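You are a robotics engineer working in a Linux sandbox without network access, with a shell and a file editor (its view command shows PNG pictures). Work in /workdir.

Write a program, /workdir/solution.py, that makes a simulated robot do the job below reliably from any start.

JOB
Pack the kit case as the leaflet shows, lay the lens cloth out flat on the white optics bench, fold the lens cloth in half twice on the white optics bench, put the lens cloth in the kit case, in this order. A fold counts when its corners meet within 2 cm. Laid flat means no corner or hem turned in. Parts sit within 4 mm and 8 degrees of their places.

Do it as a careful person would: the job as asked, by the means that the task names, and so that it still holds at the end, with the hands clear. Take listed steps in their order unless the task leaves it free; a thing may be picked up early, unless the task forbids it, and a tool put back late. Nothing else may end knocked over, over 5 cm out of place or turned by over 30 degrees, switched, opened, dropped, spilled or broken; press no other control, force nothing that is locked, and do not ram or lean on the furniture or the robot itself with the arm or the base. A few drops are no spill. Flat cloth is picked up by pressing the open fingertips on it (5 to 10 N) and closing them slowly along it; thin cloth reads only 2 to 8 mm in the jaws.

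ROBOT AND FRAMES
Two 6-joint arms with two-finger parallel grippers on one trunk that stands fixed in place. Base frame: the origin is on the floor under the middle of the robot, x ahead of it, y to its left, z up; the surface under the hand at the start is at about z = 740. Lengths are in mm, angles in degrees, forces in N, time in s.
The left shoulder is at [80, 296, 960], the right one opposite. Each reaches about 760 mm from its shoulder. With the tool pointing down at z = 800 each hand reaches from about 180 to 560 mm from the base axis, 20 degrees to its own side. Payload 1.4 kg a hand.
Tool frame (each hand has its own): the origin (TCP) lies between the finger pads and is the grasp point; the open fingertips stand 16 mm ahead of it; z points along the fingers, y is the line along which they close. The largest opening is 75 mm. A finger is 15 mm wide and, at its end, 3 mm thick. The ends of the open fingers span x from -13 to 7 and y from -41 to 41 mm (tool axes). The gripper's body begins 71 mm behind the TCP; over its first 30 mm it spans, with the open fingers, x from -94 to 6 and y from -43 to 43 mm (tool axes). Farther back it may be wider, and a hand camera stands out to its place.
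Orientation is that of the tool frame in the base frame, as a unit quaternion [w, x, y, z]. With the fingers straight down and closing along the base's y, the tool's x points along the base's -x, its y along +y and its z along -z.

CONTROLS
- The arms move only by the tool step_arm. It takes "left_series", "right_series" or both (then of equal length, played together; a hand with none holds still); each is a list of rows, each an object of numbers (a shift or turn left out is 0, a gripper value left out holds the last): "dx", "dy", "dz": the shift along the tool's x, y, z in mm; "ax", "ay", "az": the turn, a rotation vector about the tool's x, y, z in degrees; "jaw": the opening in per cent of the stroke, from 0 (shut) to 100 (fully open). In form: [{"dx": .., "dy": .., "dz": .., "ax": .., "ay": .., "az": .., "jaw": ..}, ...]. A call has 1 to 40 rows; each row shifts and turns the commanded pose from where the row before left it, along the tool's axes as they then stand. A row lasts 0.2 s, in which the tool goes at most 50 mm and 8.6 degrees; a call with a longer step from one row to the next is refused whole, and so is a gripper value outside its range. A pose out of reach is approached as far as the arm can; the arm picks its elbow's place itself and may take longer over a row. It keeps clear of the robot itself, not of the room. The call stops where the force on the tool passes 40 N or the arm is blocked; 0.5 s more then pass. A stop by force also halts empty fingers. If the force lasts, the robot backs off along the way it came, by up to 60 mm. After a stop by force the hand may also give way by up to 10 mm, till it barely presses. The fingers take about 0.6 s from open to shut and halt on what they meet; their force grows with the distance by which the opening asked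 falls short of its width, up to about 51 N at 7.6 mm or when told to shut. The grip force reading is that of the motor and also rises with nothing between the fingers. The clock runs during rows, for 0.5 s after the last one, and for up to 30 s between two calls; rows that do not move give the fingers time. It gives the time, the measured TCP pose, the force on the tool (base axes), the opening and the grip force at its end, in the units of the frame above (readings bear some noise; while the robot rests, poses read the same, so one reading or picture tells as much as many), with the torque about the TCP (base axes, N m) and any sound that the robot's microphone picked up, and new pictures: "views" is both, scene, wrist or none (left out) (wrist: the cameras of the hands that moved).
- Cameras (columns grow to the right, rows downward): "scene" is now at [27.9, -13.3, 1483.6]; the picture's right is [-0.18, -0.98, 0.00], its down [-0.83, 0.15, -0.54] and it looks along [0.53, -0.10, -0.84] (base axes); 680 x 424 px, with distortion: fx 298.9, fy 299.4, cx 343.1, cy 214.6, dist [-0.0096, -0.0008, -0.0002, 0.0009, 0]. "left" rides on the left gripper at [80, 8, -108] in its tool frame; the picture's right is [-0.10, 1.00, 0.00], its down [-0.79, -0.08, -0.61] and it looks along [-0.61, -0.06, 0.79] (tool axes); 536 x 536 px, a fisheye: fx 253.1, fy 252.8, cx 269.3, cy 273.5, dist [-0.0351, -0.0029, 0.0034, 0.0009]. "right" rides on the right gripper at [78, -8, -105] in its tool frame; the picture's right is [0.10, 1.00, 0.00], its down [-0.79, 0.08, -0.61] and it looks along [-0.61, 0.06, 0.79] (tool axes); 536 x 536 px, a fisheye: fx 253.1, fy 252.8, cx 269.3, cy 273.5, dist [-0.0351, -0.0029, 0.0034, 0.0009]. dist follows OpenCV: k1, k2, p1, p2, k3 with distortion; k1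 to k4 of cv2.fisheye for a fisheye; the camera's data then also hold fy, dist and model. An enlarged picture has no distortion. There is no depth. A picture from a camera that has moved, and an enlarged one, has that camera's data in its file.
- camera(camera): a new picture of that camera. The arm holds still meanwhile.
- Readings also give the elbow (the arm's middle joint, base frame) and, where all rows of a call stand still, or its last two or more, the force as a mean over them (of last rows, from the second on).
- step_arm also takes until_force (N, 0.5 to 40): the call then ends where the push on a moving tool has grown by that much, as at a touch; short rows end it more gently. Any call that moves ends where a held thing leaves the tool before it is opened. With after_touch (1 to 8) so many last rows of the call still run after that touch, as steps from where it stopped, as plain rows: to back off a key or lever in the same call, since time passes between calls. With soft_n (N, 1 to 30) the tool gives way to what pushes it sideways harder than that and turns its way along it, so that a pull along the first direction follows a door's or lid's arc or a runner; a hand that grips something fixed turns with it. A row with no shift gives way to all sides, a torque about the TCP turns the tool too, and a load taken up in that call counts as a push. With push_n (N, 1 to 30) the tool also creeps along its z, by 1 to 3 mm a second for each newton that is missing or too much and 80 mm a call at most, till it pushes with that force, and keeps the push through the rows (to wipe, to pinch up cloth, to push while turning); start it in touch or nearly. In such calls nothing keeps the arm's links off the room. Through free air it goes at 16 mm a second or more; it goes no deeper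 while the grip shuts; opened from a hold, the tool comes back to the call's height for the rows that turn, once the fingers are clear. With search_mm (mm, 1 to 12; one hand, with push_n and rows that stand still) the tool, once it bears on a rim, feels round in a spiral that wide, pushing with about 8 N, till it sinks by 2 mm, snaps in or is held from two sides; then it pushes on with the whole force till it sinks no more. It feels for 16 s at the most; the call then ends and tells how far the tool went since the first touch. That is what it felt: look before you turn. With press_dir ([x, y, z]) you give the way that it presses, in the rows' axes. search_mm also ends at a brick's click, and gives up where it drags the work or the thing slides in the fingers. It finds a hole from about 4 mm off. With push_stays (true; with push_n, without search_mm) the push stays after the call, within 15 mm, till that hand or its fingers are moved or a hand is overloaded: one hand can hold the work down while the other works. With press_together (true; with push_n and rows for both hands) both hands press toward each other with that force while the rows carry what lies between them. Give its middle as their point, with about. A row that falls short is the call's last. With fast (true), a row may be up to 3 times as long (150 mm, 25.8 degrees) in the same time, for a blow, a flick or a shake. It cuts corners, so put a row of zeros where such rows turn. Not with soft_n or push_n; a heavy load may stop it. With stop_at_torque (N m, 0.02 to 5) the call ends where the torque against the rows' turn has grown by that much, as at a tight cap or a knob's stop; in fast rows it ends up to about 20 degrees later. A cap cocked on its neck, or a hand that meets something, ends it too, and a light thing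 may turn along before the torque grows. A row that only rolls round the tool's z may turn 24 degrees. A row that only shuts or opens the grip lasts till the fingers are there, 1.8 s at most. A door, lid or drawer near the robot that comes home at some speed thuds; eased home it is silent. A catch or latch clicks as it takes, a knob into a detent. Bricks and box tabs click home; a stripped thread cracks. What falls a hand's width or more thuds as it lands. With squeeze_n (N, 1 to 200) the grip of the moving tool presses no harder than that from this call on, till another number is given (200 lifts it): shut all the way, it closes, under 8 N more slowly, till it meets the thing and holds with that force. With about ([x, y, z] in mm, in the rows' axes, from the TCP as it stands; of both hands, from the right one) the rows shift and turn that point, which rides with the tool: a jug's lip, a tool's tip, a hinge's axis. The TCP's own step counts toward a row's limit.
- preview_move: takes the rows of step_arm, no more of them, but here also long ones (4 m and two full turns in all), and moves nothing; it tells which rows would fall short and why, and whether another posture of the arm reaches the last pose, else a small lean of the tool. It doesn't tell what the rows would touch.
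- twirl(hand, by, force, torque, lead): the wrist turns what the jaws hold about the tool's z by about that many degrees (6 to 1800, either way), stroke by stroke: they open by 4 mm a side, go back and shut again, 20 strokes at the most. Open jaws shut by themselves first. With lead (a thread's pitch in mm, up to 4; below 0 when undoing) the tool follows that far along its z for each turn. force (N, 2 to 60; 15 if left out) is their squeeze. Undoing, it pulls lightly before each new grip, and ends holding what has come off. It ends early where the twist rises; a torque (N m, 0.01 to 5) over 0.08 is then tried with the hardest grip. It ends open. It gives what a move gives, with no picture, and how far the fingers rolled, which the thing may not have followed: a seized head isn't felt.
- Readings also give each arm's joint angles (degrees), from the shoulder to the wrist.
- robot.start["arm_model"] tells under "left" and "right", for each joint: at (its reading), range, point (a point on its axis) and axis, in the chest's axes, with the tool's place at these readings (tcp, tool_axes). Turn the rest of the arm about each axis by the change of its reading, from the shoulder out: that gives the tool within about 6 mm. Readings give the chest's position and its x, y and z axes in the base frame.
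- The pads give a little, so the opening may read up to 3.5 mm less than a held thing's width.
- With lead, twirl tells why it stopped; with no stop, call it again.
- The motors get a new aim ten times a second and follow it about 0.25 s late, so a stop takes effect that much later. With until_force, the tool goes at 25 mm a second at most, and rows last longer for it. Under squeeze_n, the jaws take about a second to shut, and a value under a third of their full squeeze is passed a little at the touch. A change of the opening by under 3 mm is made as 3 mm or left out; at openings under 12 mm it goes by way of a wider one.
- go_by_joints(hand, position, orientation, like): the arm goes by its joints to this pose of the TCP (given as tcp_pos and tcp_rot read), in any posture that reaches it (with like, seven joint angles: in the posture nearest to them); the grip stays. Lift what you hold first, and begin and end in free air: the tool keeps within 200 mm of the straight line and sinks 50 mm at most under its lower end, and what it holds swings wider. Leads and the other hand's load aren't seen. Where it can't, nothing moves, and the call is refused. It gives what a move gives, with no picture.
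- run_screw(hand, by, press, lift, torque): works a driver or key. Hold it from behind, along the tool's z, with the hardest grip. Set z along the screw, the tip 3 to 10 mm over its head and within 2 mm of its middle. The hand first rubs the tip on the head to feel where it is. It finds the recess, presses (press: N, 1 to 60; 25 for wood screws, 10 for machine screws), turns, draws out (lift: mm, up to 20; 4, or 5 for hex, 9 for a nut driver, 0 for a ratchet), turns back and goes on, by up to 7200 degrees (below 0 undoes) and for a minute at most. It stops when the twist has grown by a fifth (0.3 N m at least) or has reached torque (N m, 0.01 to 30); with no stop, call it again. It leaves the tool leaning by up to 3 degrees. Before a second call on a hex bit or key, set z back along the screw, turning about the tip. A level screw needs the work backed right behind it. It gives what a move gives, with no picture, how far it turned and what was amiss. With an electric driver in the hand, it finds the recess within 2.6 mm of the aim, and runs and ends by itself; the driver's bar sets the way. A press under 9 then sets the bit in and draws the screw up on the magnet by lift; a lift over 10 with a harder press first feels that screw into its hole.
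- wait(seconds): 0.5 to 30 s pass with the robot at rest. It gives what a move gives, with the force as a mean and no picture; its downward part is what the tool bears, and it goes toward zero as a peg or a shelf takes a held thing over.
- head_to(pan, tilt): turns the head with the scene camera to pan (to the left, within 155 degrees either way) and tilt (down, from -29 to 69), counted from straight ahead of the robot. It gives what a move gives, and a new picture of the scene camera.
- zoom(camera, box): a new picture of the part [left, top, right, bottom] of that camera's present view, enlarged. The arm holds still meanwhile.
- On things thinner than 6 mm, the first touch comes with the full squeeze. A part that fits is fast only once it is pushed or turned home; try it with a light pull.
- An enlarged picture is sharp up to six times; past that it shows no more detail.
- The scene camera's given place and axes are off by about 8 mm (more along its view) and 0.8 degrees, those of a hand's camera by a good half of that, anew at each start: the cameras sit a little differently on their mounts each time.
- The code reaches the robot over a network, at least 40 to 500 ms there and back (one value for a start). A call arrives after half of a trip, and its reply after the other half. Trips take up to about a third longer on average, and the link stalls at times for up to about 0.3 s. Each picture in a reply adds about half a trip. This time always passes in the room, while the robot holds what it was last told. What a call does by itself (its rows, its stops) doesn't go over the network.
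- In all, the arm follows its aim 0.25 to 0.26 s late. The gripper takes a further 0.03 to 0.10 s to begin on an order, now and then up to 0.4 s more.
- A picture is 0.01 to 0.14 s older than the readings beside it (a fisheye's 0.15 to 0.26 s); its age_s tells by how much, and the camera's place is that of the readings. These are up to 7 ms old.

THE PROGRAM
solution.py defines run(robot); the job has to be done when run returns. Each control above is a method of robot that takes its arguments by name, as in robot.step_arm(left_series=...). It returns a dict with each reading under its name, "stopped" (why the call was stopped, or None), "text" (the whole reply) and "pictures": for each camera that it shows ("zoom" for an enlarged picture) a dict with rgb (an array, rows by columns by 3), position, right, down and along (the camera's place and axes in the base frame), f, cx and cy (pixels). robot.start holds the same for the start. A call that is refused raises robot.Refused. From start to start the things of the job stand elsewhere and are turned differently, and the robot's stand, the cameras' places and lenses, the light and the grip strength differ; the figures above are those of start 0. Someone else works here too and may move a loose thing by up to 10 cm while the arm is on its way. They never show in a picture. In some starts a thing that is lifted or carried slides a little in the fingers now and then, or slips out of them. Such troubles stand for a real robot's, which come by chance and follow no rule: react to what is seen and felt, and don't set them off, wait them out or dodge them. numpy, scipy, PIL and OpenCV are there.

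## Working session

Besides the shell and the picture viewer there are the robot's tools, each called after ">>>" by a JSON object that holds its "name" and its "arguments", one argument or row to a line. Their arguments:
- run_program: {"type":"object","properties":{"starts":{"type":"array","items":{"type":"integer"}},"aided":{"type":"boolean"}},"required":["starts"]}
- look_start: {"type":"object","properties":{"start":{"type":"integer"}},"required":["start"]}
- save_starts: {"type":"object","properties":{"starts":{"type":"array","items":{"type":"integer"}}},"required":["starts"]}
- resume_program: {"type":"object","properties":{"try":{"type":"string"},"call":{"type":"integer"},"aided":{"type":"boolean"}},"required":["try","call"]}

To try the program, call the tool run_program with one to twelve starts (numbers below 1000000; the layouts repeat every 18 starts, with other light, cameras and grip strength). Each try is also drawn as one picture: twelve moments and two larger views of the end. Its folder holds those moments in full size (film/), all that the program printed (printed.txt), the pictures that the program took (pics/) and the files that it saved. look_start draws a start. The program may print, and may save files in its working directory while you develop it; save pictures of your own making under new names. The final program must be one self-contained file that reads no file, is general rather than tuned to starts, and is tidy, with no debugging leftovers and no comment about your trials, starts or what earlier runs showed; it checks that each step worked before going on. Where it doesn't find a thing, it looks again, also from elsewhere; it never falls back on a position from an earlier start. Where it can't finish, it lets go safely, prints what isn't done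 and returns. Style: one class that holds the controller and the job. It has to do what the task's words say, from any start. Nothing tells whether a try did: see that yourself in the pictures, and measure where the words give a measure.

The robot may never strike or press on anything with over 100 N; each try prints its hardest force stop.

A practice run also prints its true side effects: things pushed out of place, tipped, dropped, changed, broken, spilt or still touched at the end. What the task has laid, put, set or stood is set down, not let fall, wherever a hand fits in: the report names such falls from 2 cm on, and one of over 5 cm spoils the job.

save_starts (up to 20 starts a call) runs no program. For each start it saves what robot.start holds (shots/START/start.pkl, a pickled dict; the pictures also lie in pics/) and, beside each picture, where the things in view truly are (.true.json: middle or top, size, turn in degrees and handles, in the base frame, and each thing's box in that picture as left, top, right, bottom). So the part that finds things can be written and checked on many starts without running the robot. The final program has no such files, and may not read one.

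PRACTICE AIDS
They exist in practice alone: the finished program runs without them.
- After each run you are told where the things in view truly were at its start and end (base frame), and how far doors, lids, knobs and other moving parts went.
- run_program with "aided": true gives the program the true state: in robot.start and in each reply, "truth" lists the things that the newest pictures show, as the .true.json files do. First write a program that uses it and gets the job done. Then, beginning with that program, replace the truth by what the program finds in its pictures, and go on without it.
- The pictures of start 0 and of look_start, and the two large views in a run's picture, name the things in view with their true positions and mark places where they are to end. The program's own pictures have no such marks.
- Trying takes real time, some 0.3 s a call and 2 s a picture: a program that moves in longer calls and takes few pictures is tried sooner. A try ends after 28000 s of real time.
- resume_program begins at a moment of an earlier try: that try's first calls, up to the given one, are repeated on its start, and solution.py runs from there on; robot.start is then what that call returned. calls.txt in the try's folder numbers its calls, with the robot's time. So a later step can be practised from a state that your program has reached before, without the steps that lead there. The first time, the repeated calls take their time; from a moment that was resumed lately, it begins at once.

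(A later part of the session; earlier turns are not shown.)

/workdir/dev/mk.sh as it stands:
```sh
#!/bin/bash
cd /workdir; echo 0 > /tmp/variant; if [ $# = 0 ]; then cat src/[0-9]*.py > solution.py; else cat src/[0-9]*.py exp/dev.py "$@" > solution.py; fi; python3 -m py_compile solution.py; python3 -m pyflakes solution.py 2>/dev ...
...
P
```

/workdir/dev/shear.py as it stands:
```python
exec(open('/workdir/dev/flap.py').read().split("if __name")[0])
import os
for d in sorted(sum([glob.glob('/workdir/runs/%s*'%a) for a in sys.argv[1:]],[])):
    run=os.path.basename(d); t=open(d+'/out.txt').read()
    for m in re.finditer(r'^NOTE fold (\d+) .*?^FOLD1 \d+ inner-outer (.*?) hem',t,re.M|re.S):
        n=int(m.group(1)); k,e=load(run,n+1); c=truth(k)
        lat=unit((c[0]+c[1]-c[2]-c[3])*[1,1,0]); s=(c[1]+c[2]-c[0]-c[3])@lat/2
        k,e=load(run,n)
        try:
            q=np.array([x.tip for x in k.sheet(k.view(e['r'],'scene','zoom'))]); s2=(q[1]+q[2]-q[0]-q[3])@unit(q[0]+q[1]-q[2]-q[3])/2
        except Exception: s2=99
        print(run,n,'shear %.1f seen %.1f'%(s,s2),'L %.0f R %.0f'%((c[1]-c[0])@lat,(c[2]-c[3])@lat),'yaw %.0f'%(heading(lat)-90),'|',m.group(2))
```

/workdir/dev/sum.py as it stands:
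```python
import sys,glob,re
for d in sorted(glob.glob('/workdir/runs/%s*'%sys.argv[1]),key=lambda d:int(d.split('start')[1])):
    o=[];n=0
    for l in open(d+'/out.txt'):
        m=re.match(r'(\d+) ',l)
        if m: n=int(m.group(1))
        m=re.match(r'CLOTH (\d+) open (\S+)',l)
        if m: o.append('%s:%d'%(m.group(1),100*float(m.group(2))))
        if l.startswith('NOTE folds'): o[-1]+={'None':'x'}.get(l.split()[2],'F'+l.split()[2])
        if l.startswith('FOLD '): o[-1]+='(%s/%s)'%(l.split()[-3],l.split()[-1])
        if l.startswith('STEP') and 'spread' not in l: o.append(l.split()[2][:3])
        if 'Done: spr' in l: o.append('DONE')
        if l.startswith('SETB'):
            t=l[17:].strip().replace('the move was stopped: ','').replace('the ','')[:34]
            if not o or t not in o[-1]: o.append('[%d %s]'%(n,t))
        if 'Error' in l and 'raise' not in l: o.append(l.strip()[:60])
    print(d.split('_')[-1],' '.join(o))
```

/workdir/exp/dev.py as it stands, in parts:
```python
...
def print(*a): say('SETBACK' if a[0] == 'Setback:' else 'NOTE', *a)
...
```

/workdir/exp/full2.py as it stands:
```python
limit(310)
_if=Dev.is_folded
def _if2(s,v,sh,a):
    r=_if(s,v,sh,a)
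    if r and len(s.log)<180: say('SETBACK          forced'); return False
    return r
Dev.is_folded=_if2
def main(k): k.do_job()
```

>>> {"name": "run_program", "arguments": {
  "starts": [72,73,74,76,79,80,81,82,84,85,87,88],
  "aided": true
}}

```text
start 72: the program crashed; ended at 0 s after 0 calls; force stops 0; side effects: none; picture: runs/146_start72/film.png
truly, at the start (base frame, mm): vision camera middle [560.0, 79.0, 765.0], turned -160.0 degrees; camera lens middle [351.0, 141.0, 765.0], turned 131.0 degrees; dust cap middle [464.0, 131.0, 748.0], turned 33.0 degrees; lens cap middle [443.0, -41.0, 748.0], turned -111.0 degrees; lens cloth middle [498.0, 399.0, 759.0], its own corners [[455.0, 454.0, 741.0], [518.0, 403.0, 741.0], [588.0, 308.0, 741.0], [580.0, 405.0, 742.0]], 20% lying open; white optics bench top [555.0, 120.0, 740.0], turned -90.0 degrees; kit case top [410.0, -205.0, 744.0], turned -90.0 degrees; kit case middle [448.0, -205.0, 757.0], turned -90.0 degrees; leaflet middle [717.0, 151.0, 873.0], turned -95.0 degrees
truly, at the end (base frame, mm): vision camera middle [560.0, 79.0, 765.0], turned -160.0 degrees; camera lens middle [351.0, 141.0, 765.0], turned 131.0 degrees; dust cap middle [464.0, 131.0, 748.0], turned 33.0 degrees; lens cap middle [443.0, -41.0, 748.0], turned -111.0 degrees; lens cloth middle [498.0, 399.0, 759.0], its own corners [[455.0, 454.0, 741.0], [518.0, 403.0, 741.0], [588.0, 308.0, 741.0], [580.0, 405.0, 742.0]], 20% lying open; white optics bench top [555.0, 120.0, 740.0], turned -90.0 degrees; kit case top [410.0, -205.0, 744.0], turned -90.0 degrees; kit case middle [448.0, -205.0, 757.0], turned -90.0 degrees; leaflet middle [717.0, 151.0, 873.0], turned -95.0 degrees
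Traceback (most recent call last):
  File "solution.py", line 1896, in <module>
    def _f(s,*a,_o=getattr(Dev,_n),_n=_n): say('STEP',len(s.log)-1,_n); return _o(s,*a)
                   ~~~~~~~^^^^^^^^
AttributeError: type object 'Dev' has no attribute 'smooth'

start 73: the program crashed; ended at 0 s after 0 calls; force stops 0; side effects: none; picture: runs/146_start73/film.png
truly, at the start (base frame, mm): vision camera middle [482.0, -136.0, 765.0], turned 140.0 degrees; camera lens middle [545.0, -20.0, 765.0], turned -37.0 degrees; dust cap middle [380.0, -102.0, 748.0], turned 70.0 degrees; lens cap middle [686.0, -204.0, 748.0], turned 78.0 degrees; lens cloth middle [482.0, 329.0, 760.0], its own corners [[452.0, 390.0, 741.0], [506.0, 338.0, 747.0], [555.0, 216.0, 741.0], [546.0, 269.0, 744.0]], 21% lying open; white optics bench top [605.0, -30.0, 740.0], turned -90.0 degrees; kit case top [460.0, -355.0, 744.0], turned -90.0 degrees; kit case middle [498.0, -355.0, 757.0], turned -90.0 degrees
truly, at the end (base frame, mm): vision camera middle [482.0, -136.0, 765.0], turned 140.0 degrees; camera lens middle [545.0, -20.0, 765.0], turned -37.0 degrees; dust cap middle [380.0, -102.0, 748.0], turned 70.0 degrees; lens cap middle [686.0, -204.0, 748.0], turned 78.0 degrees; lens cloth middle [482.0, 329.0, 760.0], its own corners [[452.0, 390.0, 741.0], [506.0, 338.0, 747.0], [555.0, 216.0, 741.0], [546.0, 269.0, 744.0]], 21% lying open; white optics bench top [605.0, -30.0, 740.0], turned -90.0 degrees; kit case top [460.0, -355.0, 744.0], turned -90.0 degrees; kit case middle [498.0, -355.0, 757.0], turned -90.0 degrees
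Traceback (most recent call last):
  File "solution.py", line 1896, in <module>
    def _f(s,*a,_o=getattr(Dev,_n),_n=_n): say('STEP',len(s.log)-1,_n); return _o(s,*a)
                   ~~~~~~~^^^^^^^^
AttributeError: type object 'Dev' has no attribute 'smooth'

start 74: the program crashed; ended at 0 s after 0 calls; force stops 0; side effects: none; picture: runs/146_start74/film.png
truly, at the start (base frame, mm): vision camera middle [576.0, -184.0, 765.0], turned -124.0 degrees; camera lens middle [466.0, -75.0, 765.0], turned 121.0 degrees; dust cap middle [387.0, -229.0, 748.0], turned 40.0 degrees; lens cap middle [566.0, -73.0, 748.0], turned -89.0 degrees; lens cloth middle [431.0, 240.0, 763.0], its own corners [[408.0, 292.0, 741.0], [462.0, 242.0, 741.0], [488.0, 109.0, 741.0], [409.0, 245.0, 786.0]], 20% lying open; white optics bench top [555.0, -80.0, 740.0], turned -90.0 degrees; kit case top [410.0, -405.0, 744.0], turned -90.0 degrees; kit case middle [448.0, -405.0, 757.0], turned -90.0 degrees
truly, at the end (base frame, mm): vision camera middle [576.0, -184.0, 765.0], turned -124.0 degrees; camera lens middle [466.0, -75.0, 765.0], turned 121.0 degrees; dust cap middle [387.0, -229.0, 748.0], turned 40.0 degrees; lens cap middle [566.0, -73.0, 748.0], turned -89.0 degrees; lens cloth middle [431.0, 240.0, 763.0], its own corners [[408.0, 292.0, 741.0], [462.0, 242.0, 741.0], [488.0, 109.0, 741.0], [409.0, 245.0, 786.0]], 20% lying open; white optics bench top [555.0, -80.0, 740.0], turned -90.0 degrees; kit case top [410.0, -405.0, 744.0], turned -90.0 degrees; kit case middle [448.0, -405.0, 757.0], turned -90.0 degrees
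Traceback (most recent call last):
  File "solution.py", line 1896, in <module>
    def _f(s,*a,_o=getattr(Dev,_n),_n=_n): say('STEP',len(s.log)-1,_n); return _o(s,*a)
                   ~~~~~~~^^^^^^^^
AttributeError: type object 'Dev' has no attribute 'smooth'

start 76: the program crashed; ended at 0 s after 0 calls; force stops 0; side effects: none; picture: runs/146_start76/film.png
truly, at the start (base frame, mm): vision camera middle [477.0, -101.0, 765.0], turned 147.0 degrees; camera lens middle [536.0, 35.0, 765.0], turned -97.0 degrees; dust cap middle [482.0, 60.0, 748.0], turned -76.0 degrees; lens cap middle [574.0, -24.0, 748.0], turned 88.0 degrees; lens cloth middle [486.0, 295.0, 760.0], its own corners [[434.0, 344.0, 741.0], [494.0, 303.0, 741.0], [594.0, 205.0, 741.0], [458.0, 271.0, 774.0]], 19% lying open; white optics bench top [555.0, 70.0, 740.0], turned -90.0 degrees; kit case top [410.0, -255.0, 744.0], turned -90.0 degrees; kit case middle [448.0, -255.0, 757.0], turned -90.0 degrees
truly, at the end (base frame, mm): vision camera middle [477.0, -101.0, 765.0], turned 147.0 degrees; camera lens middle [536.0, 35.0, 765.0], turned -97.0 degrees; dust cap middle [482.0, 60.0, 748.0], turned -76.0 degrees; lens cap middle [574.0, -24.0, 748.0], turned 88.0 degrees; lens cloth middle [486.0, 295.0, 760.0], its own corners [[434.0, 344.0, 741.0], [494.0, 303.0, 741.0], [594.0, 205.0, 741.0], [458.0, 271.0, 774.0]], 19% lying open; white optics bench top [555.0, 70.0, 740.0], turned -90.0 degrees; kit case top [410.0, -255.0, 744.0], turned -90.0 degrees; kit case middle [448.0, -255.0, 757.0], turned -90.0 degrees
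Traceback (most recent call last):
  File "solution.py", line 1896, in <module>
    def _f(s,*a,_o=getattr(Dev,_n),_n=_n): say('STEP',len(s.log)-1,_n); return _o(s,*a)
                   ~~~~~~~^^^^^^^^
AttributeError: type object 'Dev' has no attribute 'smooth'

start 79: the program crashed; ended at 0 s after 0 calls; force stops 0; side effects: none; picture: runs/146_start79/film.png
truly, at the start (base frame, mm): vision camera middle [530.0, -49.0, 765.0], turned -51.0 degrees; camera lens middle [507.0, 56.0, 765.0], turned 70.0 degrees; dust cap middle [471.0, -36.0, 748.0], turned 99.0 degrees; lens cap middle [395.0, -24.0, 748.0], turned -153.0 degrees; lens cloth middle [546.0, 426.0, 757.0], its own corners [[537.0, 491.0, 741.0], [550.0, 400.0, 741.0], [563.0, 292.0, 741.0], [617.0, 371.0, 742.0]], 21% lying open; white optics bench top [605.0, 70.0, 740.0], turned -90.0 degrees; kit case top [460.0, -255.0, 744.0], turned -90.0 degrees; kit case middle [498.0, -255.0, 757.0], turned -90.0 degrees
truly, at the end (base frame, mm): vision camera middle [530.0, -49.0, 765.0], turned -51.0 degrees; camera lens middle [507.0, 56.0, 765.0], turned 70.0 degrees; dust cap middle [471.0, -36.0, 748.0], turned 99.0 degrees; lens cap middle [395.0, -24.0, 748.0], turned -153.0 degrees; lens cloth middle [546.0, 426.0, 757.0], its own corners [[537.0, 491.0, 741.0], [550.0, 400.0, 741.0], [563.0, 292.0, 741.0], [617.0, 371.0, 742.0]], 21% lying open; white optics bench top [605.0, 70.0, 740.0], turned -90.0 degrees; kit case top [460.0, -255.0, 744.0], turned -90.0 degrees; kit case middle [498.0, -255.0, 757.0], turned -90.0 degrees
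Traceback (most recent call last):
  File "solution.py", line 1896, in <module>
    def _f(s,*a,_o=getattr(Dev,_n),_n=_n): say('STEP',len(s.log)-1,_n); return _o(s,*a)
                   ~~~~~~~^^^^^^^^
AttributeError: type object 'Dev' has no attribute 'smooth'

start 80: the program crashed; ended at 0 s after 0 calls; force stops 0; side effects: none; picture: runs/146_start80/film.png
truly, at the start (base frame, mm): vision camera middle [352.0, -217.0, 765.0], turned 73.0 degrees; camera lens middle [446.0, -209.0, 765.0], turned 82.0 degrees; dust cap middle [320.0, -154.0, 748.0], turned -36.0 degrees; lens cap middle [480.0, -141.0, 748.0], turned 65.0 degrees; lens cloth middle [471.0, 145.0, 758.0], its own corners [[442.0, 200.0, 741.0], [489.0, 124.0, 741.0], [557.0, 34.0, 741.0], [424.0, 129.0, 769.0]], 21% lying open; white optics bench top [505.0, -130.0, 740.0], turned -90.0 degrees; kit case top [360.0, -455.0, 744.0], turned -90.0 degrees; kit case middle [398.0, -455.0, 757.0], turned -90.0 degrees; leaflet middle [699.0, -165.0, 873.0], turned -89.0 degrees
truly, at the end (base frame, mm): vision camera middle [352.0, -217.0, 765.0], turned 73.0 degrees; camera lens middle [446.0, -209.0, 765.0], turned 82.0 degrees; dust cap middle [320.0, -154.0, 748.0], turned -36.0 degrees; lens cap middle [480.0, -141.0, 748.0], turned 65.0 degrees; lens cloth middle [471.0, 145.0, 758.0], its own corners [[442.0, 200.0, 741.0], [489.0, 124.0, 741.0], [557.0, 34.0, 741.0], [424.0, 129.0, 769.0]], 21% lying open; white optics bench top [505.0, -130.0, 740.0], turned -90.0 degrees; kit case top [360.0, -455.0, 744.0], turned -90.0 degrees; kit case middle [398.0, -455.0, 757.0], turned -90.0 degrees; leaflet middle [699.0, -165.0, 873.0], turned -89.0 degrees
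Traceback (most recent call last):
  File "solution.py", line 1896, in <module>
    def _f(s,*a,_o=getattr(Dev,_n),_n=_n): say('STEP',len(s.log)-1,_n); return _o(s,*a)
                   ~~~~~~~^^^^^^^^
AttributeError: type object 'Dev' has no attribute 'smooth'

start 81: the program crashed; ended at 0 s after 0 calls; force stops 0; side effects: none; picture: runs/146_start81/film.png
truly, at the start (base frame, mm): vision camera middle [506.0, -152.0, 765.0], turned -113.0 degrees; camera lens middle [562.0, -63.0, 765.0], turned -42.0 degrees; dust cap middle [381.0, -68.0, 748.0], turned 40.0 degrees; lens cap middle [483.0, 11.0, 748.0], turned 77.0 degrees; lens cloth middle [430.0, 273.0, 758.0], its own corners [[401.0, 336.0, 741.0], [459.0, 271.0, 741.0], [494.0, 141.0, 741.0], [393.0, 274.0, 777.0]], 22% lying open; white optics bench top [555.0, 20.0, 740.0], turned -90.0 degrees; kit case top [410.0, -305.0, 744.0], turned -90.0 degrees; kit case middle [448.0, -305.0, 757.0], turned -90.0 degrees; leaflet middle [725.0, 111.0, 873.0], turned -89.0 degrees
truly, at the end (base frame, mm): vision camera middle [506.0, -152.0, 765.0], turned -113.0 degrees; camera lens middle [562.0, -63.0, 765.0], turned -42.0 degrees; dust cap middle [381.0, -68.0, 748.0], turned 40.0 degrees; lens cap middle [483.0, 11.0, 748.0], turned 77.0 degrees; lens cloth middle [430.0, 273.0, 758.0], its own corners [[401.0, 336.0, 741.0], [459.0, 271.0, 741.0], [494.0, 141.0, 741.0], [393.0, 274.0, 777.0]], 22% lying open; white optics bench top [555.0, 20.0, 740.0], turned -90.0 degrees; kit case top [410.0, -305.0, 744.0], turned -90.0 degrees; kit case middle [448.0, -305.0, 757.0], turned -90.0 degrees; leaflet middle [725.0, 111.0, 873.0], turned -89.0 degrees
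Traceback (most recent call last):
  File "solution.py", line 1896, in <module>
    def _f(s,*a,_o=getattr(Dev,_n),_n=_n): say('STEP',len(s.log)-1,_n); return _o(s,*a)
                   ~~~~~~~^^^^^^^^
AttributeError: type object 'Dev' has no attribute 'smooth'

start 82: the program crashed; ended at 0 s after 0 calls; force stops 0; side effects: none; picture: runs/146_start82/film.png
truly, at the start (base frame, mm): vision camera middle [395.0, 115.0, 765.0], turned 153.0 degrees; camera lens middle [563.0, 64.0, 765.0], turned 145.0 degrees; dust cap middle [386.0, -39.0, 748.0], turned 63.0 degrees; lens cap middle [534.0, 147.0, 748.0], turned 178.0 degrees; lens cloth middle [489.0, 441.0, 756.0], its own corners [[441.0, 500.0, 741.0], [511.0, 438.0, 741.0], [606.0, 343.0, 741.0], [467.0, 455.0, 776.0]], 21% lying open; white optics bench top [555.0, 120.0, 740.0], turned -90.0 degrees; kit case top [410.0, -205.0, 744.0], turned -90.0 degrees; kit case middle [448.0, -205.0, 757.0], turned -90.0 degrees; leaflet middle [735.0, 82.0, 873.0], turned -95.0 degrees
truly, at the end (base frame, mm): vision camera middle [395.0, 115.0, 765.0], turned 153.0 degrees; camera lens middle [563.0, 64.0, 765.0], turned 145.0 degrees; dust cap middle [386.0, -39.0, 748.0], turned 63.0 degrees; lens cap middle [534.0, 147.0, 748.0], turned 178.0 degrees; lens cloth middle [489.0, 441.0, 756.0], its own corners [[441.0, 500.0, 741.0], [511.0, 438.0, 741.0], [606.0, 343.0, 741.0], [467.0, 455.0, 776.0]], 21% lying open; white optics bench top [555.0, 120.0, 740.0], turned -90.0 degrees; kit case top [410.0, -205.0, 744.0], turned -90.0 degrees; kit case middle [448.0, -205.0, 757.0], turned -90.0 degrees; leaflet middle [735.0, 82.0, 873.0], turned -95.0 degrees
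Traceback (most recent call last):
  File "solution.py", line 1896, in <module>
    def _f(s,*a,_o=getattr(Dev,_n),_n=_n): say('STEP',len(s.log)-1,_n); return _o(s,*a)
                   ~~~~~~~^^^^^^^^
AttributeError: type object 'Dev' has no attribute 'smooth'

start 84: the program crashed; ended at 0 s after 0 calls; force stops 0; side effects: none; picture: runs/146_start84/film.png
truly, at the start (base frame, mm): vision camera middle [489.0, -26.0, 765.0], turned -128.0 degrees; camera lens middle [555.0, -95.0, 765.0], turned 78.0 degrees; dust cap middle [390.0, -163.0, 748.0], turned 20.0 degrees; lens cap middle [545.0, -181.0, 748.0], turned -34.0 degrees; lens cloth middle [534.0, 214.0, 762.0], its own corners [[513.0, 278.0, 741.0], [562.0, 211.0, 741.0], [588.0, 81.0, 741.0], [501.0, 222.0, 774.0]], 21% lying open; white optics bench top [605.0, -30.0, 740.0], turned -90.0 degrees; kit case top [460.0, -355.0, 744.0], turned -90.0 degrees; kit case middle [498.0, -355.0, 757.0], turned -90.0 degrees
truly, at the end (base frame, mm): vision camera middle [489.0, -26.0, 765.0], turned -128.0 degrees; camera lens middle [555.0, -95.0, 765.0], turned 78.0 degrees; dust cap middle [390.0, -163.0, 748.0], turned 20.0 degrees; lens cap middle [545.0, -181.0, 748.0], turned -34.0 degrees; lens cloth middle [534.0, 214.0, 762.0], its own corners [[513.0, 278.0, 741.0], [562.0, 211.0, 741.0], [588.0, 81.0, 741.0], [501.0, 222.0, 774.0]], 21% lying open; white optics bench top [605.0, -30.0, 740.0], turned -90.0 degrees; kit case top [460.0, -355.0, 744.0], turned -90.0 degrees; kit case middle [498.0, -355.0, 757.0], turned -90.0 degrees
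Traceback (most recent call last):
  File "solution.py", line 1896, in <module>
    def _f(s,*a,_o=getattr(Dev,_n),_n=_n): say('STEP',len(s.log)-1,_n); return _o(s,*a)
                   ~~~~~~~^^^^^^^^
AttributeError: type object 'Dev' has no attribute 'smooth'

start 85: the program crashed; ended at 0 s after 0 calls; force stops 0; side effects: none; picture: runs/146_start85/film.png
truly, at the start (base frame, mm): vision camera middle [451.0, -237.0, 765.0], turned -73.0 degrees; camera lens middle [380.0, -245.0, 765.0], turned -162.0 degrees; dust cap middle [465.0, -158.0, 748.0], turned 168.0 degrees; lens cap middle [382.0, -180.0, 748.0], turned 158.0 degrees; lens cloth middle [371.0, 186.0, 755.0], its own corners [[369.0, 250.0, 741.0], [405.0, 178.0, 741.0], [428.0, 51.0, 741.0], [263.0, 132.0, 741.0]], 29% lying open; white optics bench top [505.0, -80.0, 740.0], turned -90.0 degrees; kit case top [360.0, -405.0, 744.0], turned -90.0 degrees; kit case middle [398.0, -405.0, 757.0], turned -90.0 degrees; leaflet middle [673.0, -49.0, 873.0], turned -85.0 degrees
truly, at the end (base frame, mm): vision camera middle [451.0, -237.0, 765.0], turned -73.0 degrees; camera lens middle [380.0, -245.0, 765.0], turned -162.0 degrees; dust cap middle [465.0, -158.0, 748.0], turned 168.0 degrees; lens cap middle [382.0, -180.0, 748.0], turned 158.0 degrees; lens cloth middle [371.0, 186.0, 755.0], its own corners [[369.0, 250.0, 741.0], [405.0, 178.0, 741.0], [428.0, 51.0, 741.0], [263.0, 132.0, 741.0]], 29% lying open; white optics bench top [505.0, -80.0, 740.0], turned -90.0 degrees; kit case top [360.0, -405.0, 744.0], turned -90.0 degrees; kit case middle [398.0, -405.0, 757.0], turned -90.0 degrees; leaflet middle [673.0, -49.0, 873.0], turned -85.0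 degrees
Traceback (most recent call last):
  File "solution.py", line 1896, in <module>
    def _f(s,*a,_o=getattr(Dev,_n),_n=_n): say('STEP',len(s.log)-1,_n); return _o(s,*a)
                   ~~~~~~~^^^^^^^^
AttributeError: type object 'Dev' has no attribute 'smooth'

start 87: the program crashed; ended at 0 s after 0 calls; force stops 0; side effects: none; picture: runs/146_start87/film.png
truly, at the start (base frame, mm): vision camera middle [571.0, -283.0, 765.0], turned 108.0 degrees; camera lens middle [369.0, -237.0, 765.0], turned -18.0 degrees; dust cap middle [468.0, -131.0, 748.0], turned -14.0 degrees; lens cap middle [463.0, -246.0, 748.0], turned 96.0 degrees; lens cloth middle [450.0, 203.0, 761.0], its own corners [[442.0, 260.0, 741.0], [477.0, 194.0, 741.0], [499.0, 76.0, 741.0], [413.0, 171.0, 755.0]], 19% lying open; white optics bench top [505.0, -130.0, 740.0], turned -90.0 degrees; kit case top [360.0, -455.0, 744.0], turned -90.0 degrees; kit case middle [398.0, -455.0, 757.0], turned -90.0 degrees; leaflet middle [707.0, -148.0, 873.0], turned -90.0 degrees
truly, at the end (base frame, mm): vision camera middle [571.0, -283.0, 765.0], turned 108.0 degrees; camera lens middle [369.0, -237.0, 765.0], turned -18.0 degrees; dust cap middle [468.0, -131.0, 748.0], turned -14.0 degrees; lens cap middle [463.0, -246.0, 748.0], turned 96.0 degrees; lens cloth middle [450.0, 203.0, 761.0], its own corners [[442.0, 260.0, 741.0], [477.0, 194.0, 741.0], [499.0, 76.0, 741.0], [413.0, 171.0, 755.0]], 19% lying open; white optics bench top [505.0, -130.0, 740.0], turned -90.0 degrees; kit case top [360.0, -455.0, 744.0], turned -90.0 degrees; kit case middle [398.0, -455.0, 757.0], turned -90.0 degrees; leaflet middle [707.0, -148.0, 873.0], turned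 -90.0 degrees
Traceback (most recent call last):
  File "solution.py", line 1896, in <module>
    def _f(s,*a,_o=getattr(Dev,_n),_n=_n): say('STEP',len(s.log)-1,_n); return _o(s,*a)
                   ~~~~~~~^^^^^^^^
AttributeError: type object 'Dev' has no attribute 'smooth'

start 88: the program crashed; ended at 0 s after 0 calls; force stops 0; side effects: none; picture: runs/146_start88/film.png
truly, at the start (base frame, mm): vision camera middle [501.0, -34.0, 765.0], turned 82.0 degrees; camera lens middle [541.0, 19.0, 765.0], turned -179.0 degrees; dust cap middle [417.0, -28.0, 748.0], turned -109.0 degrees; lens cap middle [355.0, -81.0, 748.0], turned 161.0 degrees; lens cloth middle [556.0, 366.0, 761.0], its own corners [[543.0, 429.0, 741.0], [580.0, 357.0, 741.0], [588.0, 234.0, 741.0], [608.0, 293.0, 762.0]], 20% lying open; white optics bench top [605.0, 70.0, 740.0], turned -90.0 degrees; kit case top [460.0, -255.0, 744.0], turned -90.0 degrees; kit case middle [498.0, -255.0, 757.0], turned -90.0 degrees; leaflet middle [706.0, 94.0, 873.0], turned -87.0 degrees
truly, at the end (base frame, mm): vision camera middle [501.0, -34.0, 765.0], turned 82.0 degrees; camera lens middle [541.0, 19.0, 765.0], turned -179.0 degrees; dust cap middle [417.0, -28.0, 748.0], turned -109.0 degrees; lens cap middle [355.0, -81.0, 748.0], turned 161.0 degrees; lens cloth middle [556.0, 366.0, 761.0], its own corners [[543.0, 429.0, 741.0], [580.0, 357.0, 741.0], [588.0, 234.0, 741.0], [608.0, 293.0, 762.0]], 20% lying open; white optics bench top [605.0, 70.0, 740.0], turned -90.0 degrees; kit case top [460.0, -255.0, 744.0], turned -90.0 degrees; kit case middle [498.0, -255.0, 757.0], turned -90.0 degrees; leaflet middle [706.0, 94.0, 873.0], turned -87.0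 degrees
Traceback (most recent call last):
  File "solution.py", line 1896, in <module>
    def _f(s,*a,_o=getattr(Dev,_n),_n=_n): say('STEP',len(s.log)-1,_n); return _o(s,*a)
                   ~~~~~~~^^^^^^^^
AttributeError: type object 'Dev' has no attribute 'smooth'
```

```bash
cd /workdir; python3 dev/sum.py 146; python3 dev/shear.py 146 | cut -c5-130
```

```text
start72 
start73 
start74 
start76 
start79 
start80 
start81 
start82 
start84 
start85 
start87 
start88 
```

```bash
cd /workdir && sed -i "s/,'spread','smooth')/,'spread')/" exp/dev.py && cat >> dev/mk.sh <<'E'
cd /tmp && python3 - <<'P'
import runpy,re
g=runpy.run_path('/workdir/solution.py'); s=open('/workdir/solution.py').read()
assigned=set(re.findall(r'self\.(\w+)',' '.join(l.rsplit(' = ',1)[0] for l in s.split('\n') if ' = ' in l and l.strip().startswith('self.'))))
print('loads; unknown:',sorted(a for a in set(re.findall(r'self\.(\w+)',s)) if not hasattr(g['KitPacker'],a) and a not in assigned))
P
E
dev/mk.sh exp/full2.py
```

```text
loads; unknown: []
```

>>> {"name": "run_program", "arguments": {
  "starts": [72,73,74,76,79,80,81,82,84,85,87,88],
  "aided": true
}}

```text
start 72: the program ran to its end; ended at 697 s after 310 calls; force stops 0; side effects: lens cloth is still touched; picture: runs/147_start72/film.png
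truly, at the start (base frame, mm): vision camera middle [560.0, 79.0, 765.0], turned -160.0 degrees; camera lens middle [351.0, 141.0, 765.0], turned 131.0 degrees; dust cap middle [464.0, 131.0, 748.0], turned 33.0 degrees; lens cap middle [443.0, -41.0, 748.0], turned -111.0 degrees; lens cloth middle [498.0, 399.0, 759.0], its own corners [[455.0, 454.0, 741.0], [518.0, 403.0, 741.0], [588.0, 308.0, 741.0], [580.0, 405.0, 742.0]], 20% lying open; white optics bench top [555.0, 120.0, 740.0], turned -90.0 degrees; kit case top [410.0, -205.0, 744.0], turned -90.0 degrees; kit case middle [448.0, -205.0, 757.0], turned -90.0 degrees; leaflet middle [717.0, 151.0, 873.0], turned -95.0 degrees
truly, at the end (base frame, mm): vision camera middle [556.0, -152.0, 769.0], turned -180.0 degrees; camera lens middle [556.0, -258.0, 769.0], turned 71.0 degrees; dust cap middle [556.0, -152.0, 798.0], turned 3.0 degrees; lens cap middle [556.0, -258.0, 796.0], turned -170.0 degrees; lens cloth middle [339.0, 81.0, 936.0], its own corners [[314.0, -58.0, 800.0], [327.0, -43.0, 1068.0], [331.0, 236.0, 1049.0], [360.0, 201.0, 786.0]], 11% lying open; white optics bench top [555.0, 120.0, 740.0], turned -90.0 degrees; kit case top [410.0, -205.0, 744.0], turned -90.0 degrees; kit case middle [448.0, -205.0, 757.0], turned -90.0 degrees

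start 73: the program ran to its end; ended at 747 s after 310 calls; force stops 0; side effects: lens cloth is still touched; picture: runs/147_start73/film.png
truly, at the start (base frame, mm): vision camera middle [482.0, -136.0, 765.0], turned 140.0 degrees; camera lens middle [545.0, -20.0, 765.0], turned -37.0 degrees; dust cap middle [380.0, -102.0, 748.0], turned 70.0 degrees; lens cap middle [686.0, -204.0, 748.0], turned 78.0 degrees; lens cloth middle [482.0, 329.0, 760.0], its own corners [[452.0, 390.0, 741.0], [506.0, 338.0, 747.0], [555.0, 216.0, 741.0], [546.0, 269.0, 744.0]], 21% lying open; white optics bench top [605.0, -30.0, 740.0], turned -90.0 degrees; kit case top [460.0, -355.0, 744.0], turned -90.0 degrees; kit case middle [498.0, -355.0, 757.0], turned -90.0 degrees
truly, at the end (base frame, mm): vision camera middle [606.0, -301.0, 769.0], turned 90.0 degrees; camera lens middle [606.0, -409.0, 769.0], turned -80.0 degrees; dust cap middle [606.0, -301.0, 798.0], turned 41.0 degrees; lens cap middle [606.0, -409.0, 796.0], turned 65.0 degrees; lens cloth middle [472.0, 11.0, 749.0], its own corners [[322.0, -130.0, 742.0], [578.0, -137.0, 803.0], [584.0, 152.0, 791.0], [336.0, 158.0, 741.0]], 88% lying open; white optics bench top [605.0, -30.0, 740.0], turned -90.0 degrees; leaflet middle [737.0, 77.0, 873.0], turned -85.0 degrees; kit case middle [498.0, -355.0, 757.0], turned -90.0 degrees

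start 74: the program ran to its end; ended at 739 s after 310 calls; force stops 0; side effects: lens cloth is still touched; picture: runs/147_start74/film.png
truly, at the start (base frame, mm): vision camera middle [576.0, -184.0, 765.0], turned -124.0 degrees; camera lens middle [466.0, -75.0, 765.0], turned 121.0 degrees; dust cap middle [387.0, -229.0, 748.0], turned 40.0 degrees; lens cap middle [566.0, -73.0, 748.0], turned -89.0 degrees; lens cloth middle [431.0, 240.0, 763.0], its own corners [[408.0, 292.0, 741.0], [462.0, 242.0, 741.0], [488.0, 109.0, 741.0], [409.0, 245.0, 786.0]], 20% lying open; white optics bench top [555.0, -80.0, 740.0], turned -90.0 degrees; kit case top [410.0, -405.0, 744.0], turned -90.0 degrees; kit case middle [448.0, -405.0, 757.0], turned -90.0 degrees
truly, at the end (base frame, mm): lens cloth middle [376.0, 93.0, 749.0], its own corners [[224.0, 109.0, 717.0], [446.0, 281.0, 751.0], [409.0, 71.0, 741.0], [400.0, -100.0, 741.0]], 60% lying open; white optics bench top [555.0, -80.0, 740.0], turned -90.0 degrees; kit case top [410.0, -405.0, 744.0], turned -90.0 degrees; kit case middle [448.0, -405.0, 757.0], turned -90.0 degrees; leaflet middle [758.0, -183.0, 873.0], turned -89.0 degrees

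start 76: the program ran to its end; ended at 521 s after 247 calls; force stops 0; side effects: none; picture: runs/147_start76/film.png
truly, at the start (base frame, mm): vision camera middle [477.0, -101.0, 765.0], turned 147.0 degrees; camera lens middle [536.0, 35.0, 765.0], turned -97.0 degrees; dust cap middle [482.0, 60.0, 748.0], turned -76.0 degrees; lens cap middle [574.0, -24.0, 748.0], turned 88.0 degrees; lens cloth middle [486.0, 295.0, 760.0], its own corners [[434.0, 344.0, 741.0], [494.0, 303.0, 741.0], [594.0, 205.0, 741.0], [458.0, 271.0, 774.0]], 19% lying open; white optics bench top [555.0, 70.0, 740.0], turned -90.0 degrees; kit case top [410.0, -255.0, 744.0], turned -90.0 degrees; kit case middle [448.0, -255.0, 757.0], turned -90.0 degrees
truly, at the end (base frame, mm): vision camera middle [556.0, -202.0, 769.0], turned 90.0 degrees; camera lens middle [557.0, -309.0, 769.0], turned -127.0 degrees; dust cap middle [556.0, -202.0, 798.0], turned -109.0 degrees; lens cap middle [557.0, -309.0, 796.0], turned 55.0 degrees; lens cloth middle [397.0, -254.0, 748.0], its own corners [[462.0, -178.0, 754.0], [464.0, -179.0, 745.0], [451.0, -178.0, 751.0], [448.0, -174.0, 750.0]], 27% lying open; white optics bench top [555.0, 70.0, 740.0], turned -90.0 degrees; kit case top [410.0, -255.0, 744.0], turned -90.0 degrees; kit case middle [448.0, -255.0, 757.0], turned -90.0 degrees

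start 79: the program ran to its end; ended at 680 s after 310 calls; force stops 0; side effects: lens cloth is still touched; picture: runs/147_start79/film.png
truly, at the start (base frame, mm): vision camera middle [530.0, -49.0, 765.0], turned -51.0 degrees; camera lens middle [507.0, 56.0, 765.0], turned 70.0 degrees; dust cap middle [471.0, -36.0, 748.0], turned 99.0 degrees; lens cap middle [395.0, -24.0, 748.0], turned -153.0 degrees; lens cloth middle [546.0, 426.0, 757.0], its own corners [[537.0, 491.0, 741.0], [550.0, 400.0, 741.0], [563.0, 292.0, 741.0], [617.0, 371.0, 742.0]], 21% lying open; white optics bench top [605.0, 70.0, 740.0], turned -90.0 degrees; kit case top [460.0, -255.0, 744.0], turned -90.0 degrees; kit case middle [498.0, -255.0, 757.0], turned -90.0 degrees
truly, at the end (base frame, mm): vision camera middle [606.0, -202.0, 769.0], turned -90.0 degrees; camera lens middle [606.0, -309.0, 769.0], turned 26.0 degrees; dust cap middle [606.0, -202.0, 798.0], turned 85.0 degrees; lens cap middle [606.0, -309.0, 796.0], turned 162.0 degrees; lens cloth middle [397.0, 82.0, 753.0], its own corners [[291.0, 81.0, 745.0], [350.0, -7.0, 741.0], [345.0, -7.0, 750.0], [296.0, 79.0, 744.0]], 31% lying open; white optics bench top [605.0, 70.0, 740.0], turned -90.0 degrees; kit case top [460.0, -255.0, 744.0], turned -90.0 degrees; kit case middle [498.0, -255.0, 757.0], turned -90.0 degrees; leaflet middle [796.0, 112.0, 873.0], turned -93.0 degrees

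start 80: the program ran to its end; ended at 719 s after 310 calls; force stops 0; side effects: lens cloth is still touched; picture: runs/147_start80/film.png
truly, at the start (base frame, mm): vision camera middle [352.0, -217.0, 765.0], turned 73.0 degrees; camera lens middle [446.0, -209.0, 765.0], turned 82.0 degrees; dust cap middle [320.0, -154.0, 748.0], turned -36.0 degrees; lens cap middle [480.0, -141.0, 748.0], turned 65.0 degrees; lens cloth middle [471.0, 145.0, 758.0], its own corners [[442.0, 200.0, 741.0], [489.0, 124.0, 741.0], [557.0, 34.0, 741.0], [424.0, 129.0, 769.0]], 21% lying open; white optics bench top [505.0, -130.0, 740.0], turned -90.0 degrees; kit case top [360.0, -455.0, 744.0], turned -90.0 degrees; kit case middle [398.0, -455.0, 757.0], turned -90.0 degrees; leaflet middle [699.0, -165.0, 873.0], turned -89.0 degrees
truly, at the end (base frame, mm): vision camera middle [506.0, -402.0, 769.0], turned 89.0 degrees; camera lens middle [506.0, -510.0, 769.0], turned 45.0 degrees; dust cap middle [506.0, -402.0, 798.0], turned -82.0 degrees; lens cap middle [506.0, -510.0, 796.0], turned 21.0 degrees; lens cloth middle [408.0, 39.0, 757.0], its own corners [[394.0, 27.0, 747.0], [460.0, 187.0, 760.0], [375.0, 100.0, 741.0], [361.0, -116.0, 754.0]], 47% lying open; white optics bench top [505.0, -130.0, 740.0], turned -90.0 degrees; leaflet middle [700.0, -164.0, 873.0], turned -89.0 degrees; kit case middle [398.0, -455.0, 757.0], turned -90.0 degrees; small carriage middle [345.0, 810.0, 767.0], turned -98.0 degrees; bearing cap middle [440.0, 775.0, 748.0], turned -98.0 degrees; thumb nut middle [520.0, 715.0, 749.0], turned -90.0 degrees; thumb nut middle [520.0, 775.0, 749.0], turned -90.0 degrees

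start 81: the program ran to its end; ended at 704 s after 310 calls; force stops 0; side effects: none; picture: runs/147_start81/film.png
truly, at the start (base frame, mm): vision camera middle [506.0, -152.0, 765.0], turned -113.0 degrees; camera lens middle [562.0, -63.0, 765.0], turned -42.0 degrees; dust cap middle [381.0, -68.0, 748.0], turned 40.0 degrees; lens cap middle [483.0, 11.0, 748.0], turned 77.0 degrees; lens cloth middle [430.0, 273.0, 758.0], its own corners [[401.0, 336.0, 741.0], [459.0, 271.0, 741.0], [494.0, 141.0, 741.0], [393.0, 274.0, 777.0]], 22% lying open; white optics bench top [555.0, 20.0, 740.0], turned -90.0 degrees; kit case top [410.0, -305.0, 744.0], turned -90.0 degrees; kit case middle [448.0, -305.0, 757.0], turned -90.0 degrees; leaflet middle [725.0, 111.0, 873.0], turned -89.0 degrees
truly, at the end (base frame, mm): vision camera middle [556.0, -251.0, 769.0], turned -90.0 degrees; dust cap middle [555.0, -251.0, 799.0], turned -4.0 degrees; lens cloth middle [473.0, -27.0, 745.0], its own corners [[303.0, 81.0, 748.0], [591.0, 133.0, 742.0], [615.0, -65.0, 741.0], [372.0, -194.0, 741.0]], 86% lying open; white optics bench top [555.0, 20.0, 740.0], turned -90.0 degrees; kit case top [410.0, -305.0, 744.0], turned -90.0 degrees; kit case middle [448.0, -305.0, 757.0], turned -90.0 degrees; leaflet middle [725.0, 111.0, 873.0], turned -89.0 degrees

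start 82: the program ran to its end; ended at 704 s after 310 calls; force stops 0; side effects: lens cloth is still touched; picture: runs/147_start82/film.png
truly, at the start (base frame, mm): vision camera middle [395.0, 115.0, 765.0], turned 153.0 degrees; camera lens middle [563.0, 64.0, 765.0], turned 145.0 degrees; dust cap middle [386.0, -39.0, 748.0], turned 63.0 degrees; lens cap middle [534.0, 147.0, 748.0], turned 178.0 degrees; lens cloth middle [489.0, 441.0, 756.0], its own corners [[441.0, 500.0, 741.0], [511.0, 438.0, 741.0], [606.0, 343.0, 741.0], [467.0, 455.0, 776.0]], 21% lying open; white optics bench top [555.0, 120.0, 740.0], turned -90.0 degrees; kit case top [410.0, -205.0, 744.0], turned -90.0 degrees; kit case middle [448.0, -205.0, 757.0], turned -90.0 degrees; leaflet middle [735.0, 82.0, 873.0], turned -95.0 degrees
truly, at the end (base frame, mm): vision camera middle [556.0, -152.0, 769.0], turned 90.0 degrees; camera lens middle [555.0, -259.0, 769.0], turned 114.0 degrees; dust cap middle [556.0, -152.0, 798.0], turned 29.0 degrees; lens cap middle [555.0, -259.0, 796.0], turned 131.0 degrees; lens cloth middle [350.0, 74.0, 757.0], its own corners [[270.0, 13.0, 741.0], [269.0, 32.0, 744.0], [301.0, 1.0, 745.0], [299.0, 2.0, 745.0]], 27% lying open; white optics bench top [555.0, 120.0, 740.0], turned -90.0 degrees; kit case top [410.0, -205.0, 744.0], turned -90.0 degrees; kit case middle [448.0, -205.0, 757.0], turned -90.0 degrees; leaflet middle [735.0, 82.0, 873.0], turned -95.0 degrees

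start 84: the program ran to its end; ended at 719 s after 310 calls; force stops 0; side effects: lens cloth is still touched; picture: runs/147_start84/film.png
truly, at the start (base frame, mm): vision camera middle [489.0, -26.0, 765.0], turned -128.0 degrees; camera lens middle [555.0, -95.0, 765.0], turned 78.0 degrees; dust cap middle [390.0, -163.0, 748.0], turned 20.0 degrees; lens cap middle [545.0, -181.0, 748.0], turned -34.0 degrees; lens cloth middle [534.0, 214.0, 762.0], its own corners [[513.0, 278.0, 741.0], [562.0, 211.0, 741.0], [588.0, 81.0, 741.0], [501.0, 222.0, 774.0]], 21% lying open; white optics bench top [605.0, -30.0, 740.0], turned -90.0 degrees; kit case top [460.0, -355.0, 744.0], turned -90.0 degrees; kit case middle [498.0, -355.0, 757.0], turned -90.0 degrees
truly, at the end (base frame, mm): vision camera middle [606.0, -302.0, 769.0], turned 180.0 degrees; camera lens middle [608.0, -408.0, 769.0], turned 47.0 degrees; dust cap middle [606.0, -302.0, 798.0], turned 5.0 degrees; lens cap middle [608.0, -408.0, 796.0], turned -64.0 degrees; lens cloth middle [403.0, 147.0, 745.0], its own corners [[339.0, 298.0, 741.0], [338.0, 1.0, 741.0], [337.0, 0.0, 746.0], [334.0, 288.0, 741.0]], 45% lying open; white optics bench top [605.0, -30.0, 740.0], turned -90.0 degrees; leaflet middle [795.0, -65.0, 873.0], turned -90.0 degrees; kit case middle [498.0, -355.0, 757.0], turned -90.0 degrees

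start 85: the program ran to its end; ended at 510 s after 230 calls; force stops 0; side effects: none; picture: runs/147_start85/film.png
truly, at the start (base frame, mm): vision camera middle [451.0, -237.0, 765.0], turned -73.0 degrees; camera lens middle [380.0, -245.0, 765.0], turned -162.0 degrees; dust cap middle [465.0, -158.0, 748.0], turned 168.0 degrees; lens cap middle [382.0, -180.0, 748.0], turned 158.0 degrees; lens cloth middle [371.0, 186.0, 755.0], its own corners [[369.0, 250.0, 741.0], [405.0, 178.0, 741.0], [428.0, 51.0, 741.0], [263.0, 132.0, 741.0]], 29% lying open; white optics bench top [505.0, -80.0, 740.0], turned -90.0 degrees; kit case top [360.0, -405.0, 744.0], turned -90.0 degrees; kit case middle [398.0, -405.0, 757.0], turned -90.0 degrees; leaflet middle [673.0, -49.0, 873.0], turned -85.0 degrees
truly, at the end (base frame, mm): vision camera middle [506.0, -351.0, 769.0], turned -90.0 degrees; camera lens middle [506.0, -459.0, 769.0], turned 169.0 degrees; dust cap middle [505.0, -351.0, 799.0], turned 154.0 degrees; lens cap middle [506.0, -459.0, 796.0], turned 128.0 degrees; lens cloth middle [351.0, -411.0, 748.0], its own corners [[416.0, -331.0, 751.0], [404.0, -337.0, 759.0], [405.0, -333.0, 762.0], [418.0, -335.0, 746.0]], 27% lying open; white optics bench top [505.0, -80.0, 740.0], turned -90.0 degrees; kit case top [360.0, -405.0, 744.0], turned -90.0 degrees; kit case middle [398.0, -405.0, 757.0], turned -90.0 degrees; small carriage middle [345.0, 860.0, 767.0], turned -98.0 degrees; bearing cap middle [440.0, 825.0, 748.0], turned -98.0 degrees; thumb nut middle [520.0, 765.0, 749.0], turned -90.0 degrees

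start 87: the program ran to its end; ended at 703 s after 310 calls; force stops 0; side effects: none; picture: runs/147_start87/film.png
truly, at the start (base frame, mm): vision camera middle [571.0, -283.0, 765.0], turned 108.0 degrees; camera lens middle [369.0, -237.0, 765.0], turned -18.0 degrees; dust cap middle [468.0, -131.0, 748.0], turned -14.0 degrees; lens cap middle [463.0, -246.0, 748.0], turned 96.0 degrees; lens cloth middle [450.0, 203.0, 761.0], its own corners [[442.0, 260.0, 741.0], [477.0, 194.0, 741.0], [499.0, 76.0, 741.0], [413.0, 171.0, 755.0]], 19% lying open; white optics bench top [505.0, -130.0, 740.0], turned -90.0 degrees; kit case top [360.0, -455.0, 744.0], turned -90.0 degrees; kit case middle [398.0, -455.0, 757.0], turned -90.0 degrees; leaflet middle [707.0, -148.0, 873.0], turned -90.0 degrees
truly, at the end (base frame, mm): vision camera middle [506.0, -401.0, 769.0], turned 90.0 degrees; camera lens middle [507.0, -509.0, 769.0], turned -59.0 degrees; dust cap middle [506.0, -401.0, 798.0], turned -59.0 degrees; lens cap middle [507.0, -509.0, 796.0], turned 51.0 degrees; lens cloth middle [307.0, 1.0, 747.0], its own corners [[240.0, -66.0, 747.0], [236.0, -71.0, 741.0], [237.0, -72.0, 742.0], [245.0, -62.0, 745.0]], 26% lying open; white optics bench top [505.0, -130.0, 740.0], turned -90.0 degrees; kit case top [360.0, -455.0, 744.0], turned -90.0 degrees; kit case middle [398.0, -455.0, 757.0], turned -90.0 degrees; small carriage middle [345.0, 810.0, 767.0], turned -98.0 degrees; bearing cap middle [440.0, 775.0, 748.0], turned -98.0 degrees; thumb nut middle [520.0, 715.0, 749.0], turned -90.0 degrees; thumb nut middle [520.0, 775.0, 749.0], turned -90.0 degrees

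start 88: the program ran to its end; ended at 725 s after 310 calls; force stops 0; side effects: lens cloth is still touched; picture: runs/147_start88/film.png
truly, at the start (base frame, mm): vision camera middle [501.0, -34.0, 765.0], turned 82.0 degrees; camera lens middle [541.0, 19.0, 765.0], turned -179.0 degrees; dust cap middle [417.0, -28.0, 748.0], turned -109.0 degrees; lens cap middle [355.0, -81.0, 748.0], turned 161.0 degrees; lens cloth middle [556.0, 366.0, 761.0], its own corners [[543.0, 429.0, 741.0], [580.0, 357.0, 741.0], [588.0, 234.0, 741.0], [608.0, 293.0, 762.0]], 20% lying open; white optics bench top [605.0, 70.0, 740.0], turned -90.0 degrees; kit case top [460.0, -255.0, 744.0], turned -90.0 degrees; kit case middle [498.0, -255.0, 757.0], turned -90.0 degrees; leaflet middle [706.0, 94.0, 873.0], turned -87.0 degrees
truly, at the end (base frame, mm): vision camera middle [607.0, -202.0, 769.0], turned 89.0 degrees; camera lens middle [605.0, -309.0, 769.0], turned 149.0 degrees; dust cap middle [607.0, -202.0, 798.0], turned -140.0 degrees; lens cap middle [605.0, -309.0, 796.0], turned 117.0 degrees; lens cloth middle [432.0, 237.0, 755.0], its own corners [[375.0, 331.0, 768.0], [415.0, 193.0, 749.0], [401.0, 63.0, 747.0], [408.0, 153.0, 751.0]], 36% lying open; white optics bench top [605.0, 70.0, 740.0], turned -90.0 degrees; kit case top [460.0, -255.0, 744.0], turned -90.0 degrees; leaflet middle [706.0, 94.0, 873.0], turned -87.0 degrees; kit case middle [498.0, -255.0, 757.0], turned -90.0 degrees
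```

```bash
cd /workdir; python3 dev/sum.py 147; python3 dev/shear.py 147 | cut -c5-130
```

```text
start72 97:20x 107:30 122:43x 132:27 147:56x 162:86x 184:98x 208:100x 224:100x 234:34 248:80x 263:97x 279:99x 301:99x SystemError: enough
start73 105:21x 115:44 131:77x 154:100F0 sla 161:100F0 189:27(19/19)F2 sli 200:27(19/19)F2 sli 211:27(19/19)F2 sto 226:25(13/18)x 238:41 254:48x 264:36 281:56x 298:97x SystemError: enough
start74 105:20x 121:43 136:95x 152:100x 174:90x 190:100x 212:100x 222:52 242:46x 252:35 269:50x 279:54 [283 a hand was stopped on its way down] 294:60x [299 a hand was stopped on its way down] 306:60x SystemError: enough
start76 109:19x 125:37 142:71x 159:99x 175:100F0 sla 182:99F0 210:26(7/17)F2 sli 221:27(8/16)F2 sli 232:27(8/17)F2 sto 247:27(5/17)F2 DONE
start79 [24 camera is not where it was] 118:21x 134:37 150:51x 160:51 165:56 170:63 186:54x 196:59 [198 out of reach] 209:62x 219:60 236:65x 251:94x 268:100x 285:99F0 sla 292:99F0 SystemError: enough
start80 [42 lens is not where it was] 104:21x 114:40 129:62x 151:99F0 sla 158:100F0 188:27(21/21)F2 sli 199:27(21/21)F2 sli 210:27(21/21)F2 sto 225:26(21/24)x 235:32(55/185) [235 no second tip of cloth was found] 245:66x 255:40 270:51x 280:52 296:52x SystemError: enough
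start81 98:22x 108:37 123:86x 140:100F0 sla 147:100F0 175:26(16/17)x 185:40 200:62x 216:100F0 sla 223:99F0 253:26(6/13)F2 sli 264:26(7/11)F2 sto 279:25(6/18)x 289:33(231/231) 303:85x SystemError: enough
start82 105:21x 115:32 [126 out of reach] 138:44x 148:36 164:61x 176:33 190:50x 200:28 217:50x 227:39 241:41x 251:48 268:83x 284:98F0 sla 291:98F0 SystemError: enough
start84 107:21x 123:32 139:55x 156:100F0 sla 163:100F0 193:27(19/22)x 205:36 223:49x 233:42 238:55 260:62x 275:97x 292:100F0 sla 299:100F0 SystemError: enough
start85 98:28x 108:42 124:71x 140:99x 156:100F0 sla 163:99F0 193:26(8/15)F2 sli 204:26(8/14)F2 sli 215:27(8/14)F2 sto 230:27(5/21)F2 DONE
start87 [46 stopped in row 7 (right hand): hel] 106:19x 116:44 132:99F0 162:25(9/14)F2 [162 forced] 178:32(173/228) 193:52x 203:33(173/237) 220:49x 230:38 249:56x 264:88x 281:99F0 SystemError: enough
start88 106:20x 122:28 139:52x 149:63 154:33 168:32x 178:50 195:46x 205:59 221:76x 237:96x 254:100F0 sla 261:100F0 289:27(8/28)x 305:37 SystemError: enough
start73 161 shear 0.9 seen -6.6 L 6 R -4 yaw -3 | L [-3.  1.  8.] R [-1.  0.  2.]
start76 182 shear -12.0 seen -4.0 L -6 R -18 yaw 0 | L [-2. -4.  1.] R [ 1. -3. 10.]
start79 292 shear -14.0 seen -4.9 L -10 R -18 yaw -4 | L [-1. -3.  2.] R [-5. -1.  9.]
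start80 158 shear -10.7 seen -2.6 L -6 R -15 yaw 3 | L [-2. -3.  6.] R [-1.  1.  2.]
start81 147 shear -0.5 seen -5.3 L -1 R -0 yaw 1 | L [-1.  0.  3.] R [3. 0. 9.]
start81 223 shear -5.0 seen -2.3 L -4 R -6 yaw -1 | L [-2. -6.  2.] R [ 0. -5.  6.]
start82 291 shear 4.9 seen -6.1 L 12 R -2 yaw -3 | L [-6.  2.  3.] R [-2.  3.  0.]
start84 163 shear -0.5 seen -1.6 L 3 R -4 yaw 5 | L [0. 3. 4.] R [3. 2. 2.]
start84 299 shear -4.0 seen -7.5 L -5 R -3 yaw -1 | L [ -5. -10.   0.] R [-1. -1.  5.]
start85 163 shear -6.7 seen -8.0 L -8 R -6 yaw -4 | L [-3. -9.  0.] R [ 0. -4.  7.]
start87 132 shear -5.5 seen -8.0 L -1 R -10 yaw 2 | L [-2. -6.  2.] R [-3. -7.  0.]
start87 281 shear -2.0 seen -4.9 L -3 R -1 yaw -3 | L [-4. -6.  7.] R [0. 0. 2.]
start88 261 shear -14.5 seen -5.6 L -13 R -17 yaw -0 | L [ 1. -9.  2.] R [-6. -5.  5.]
```

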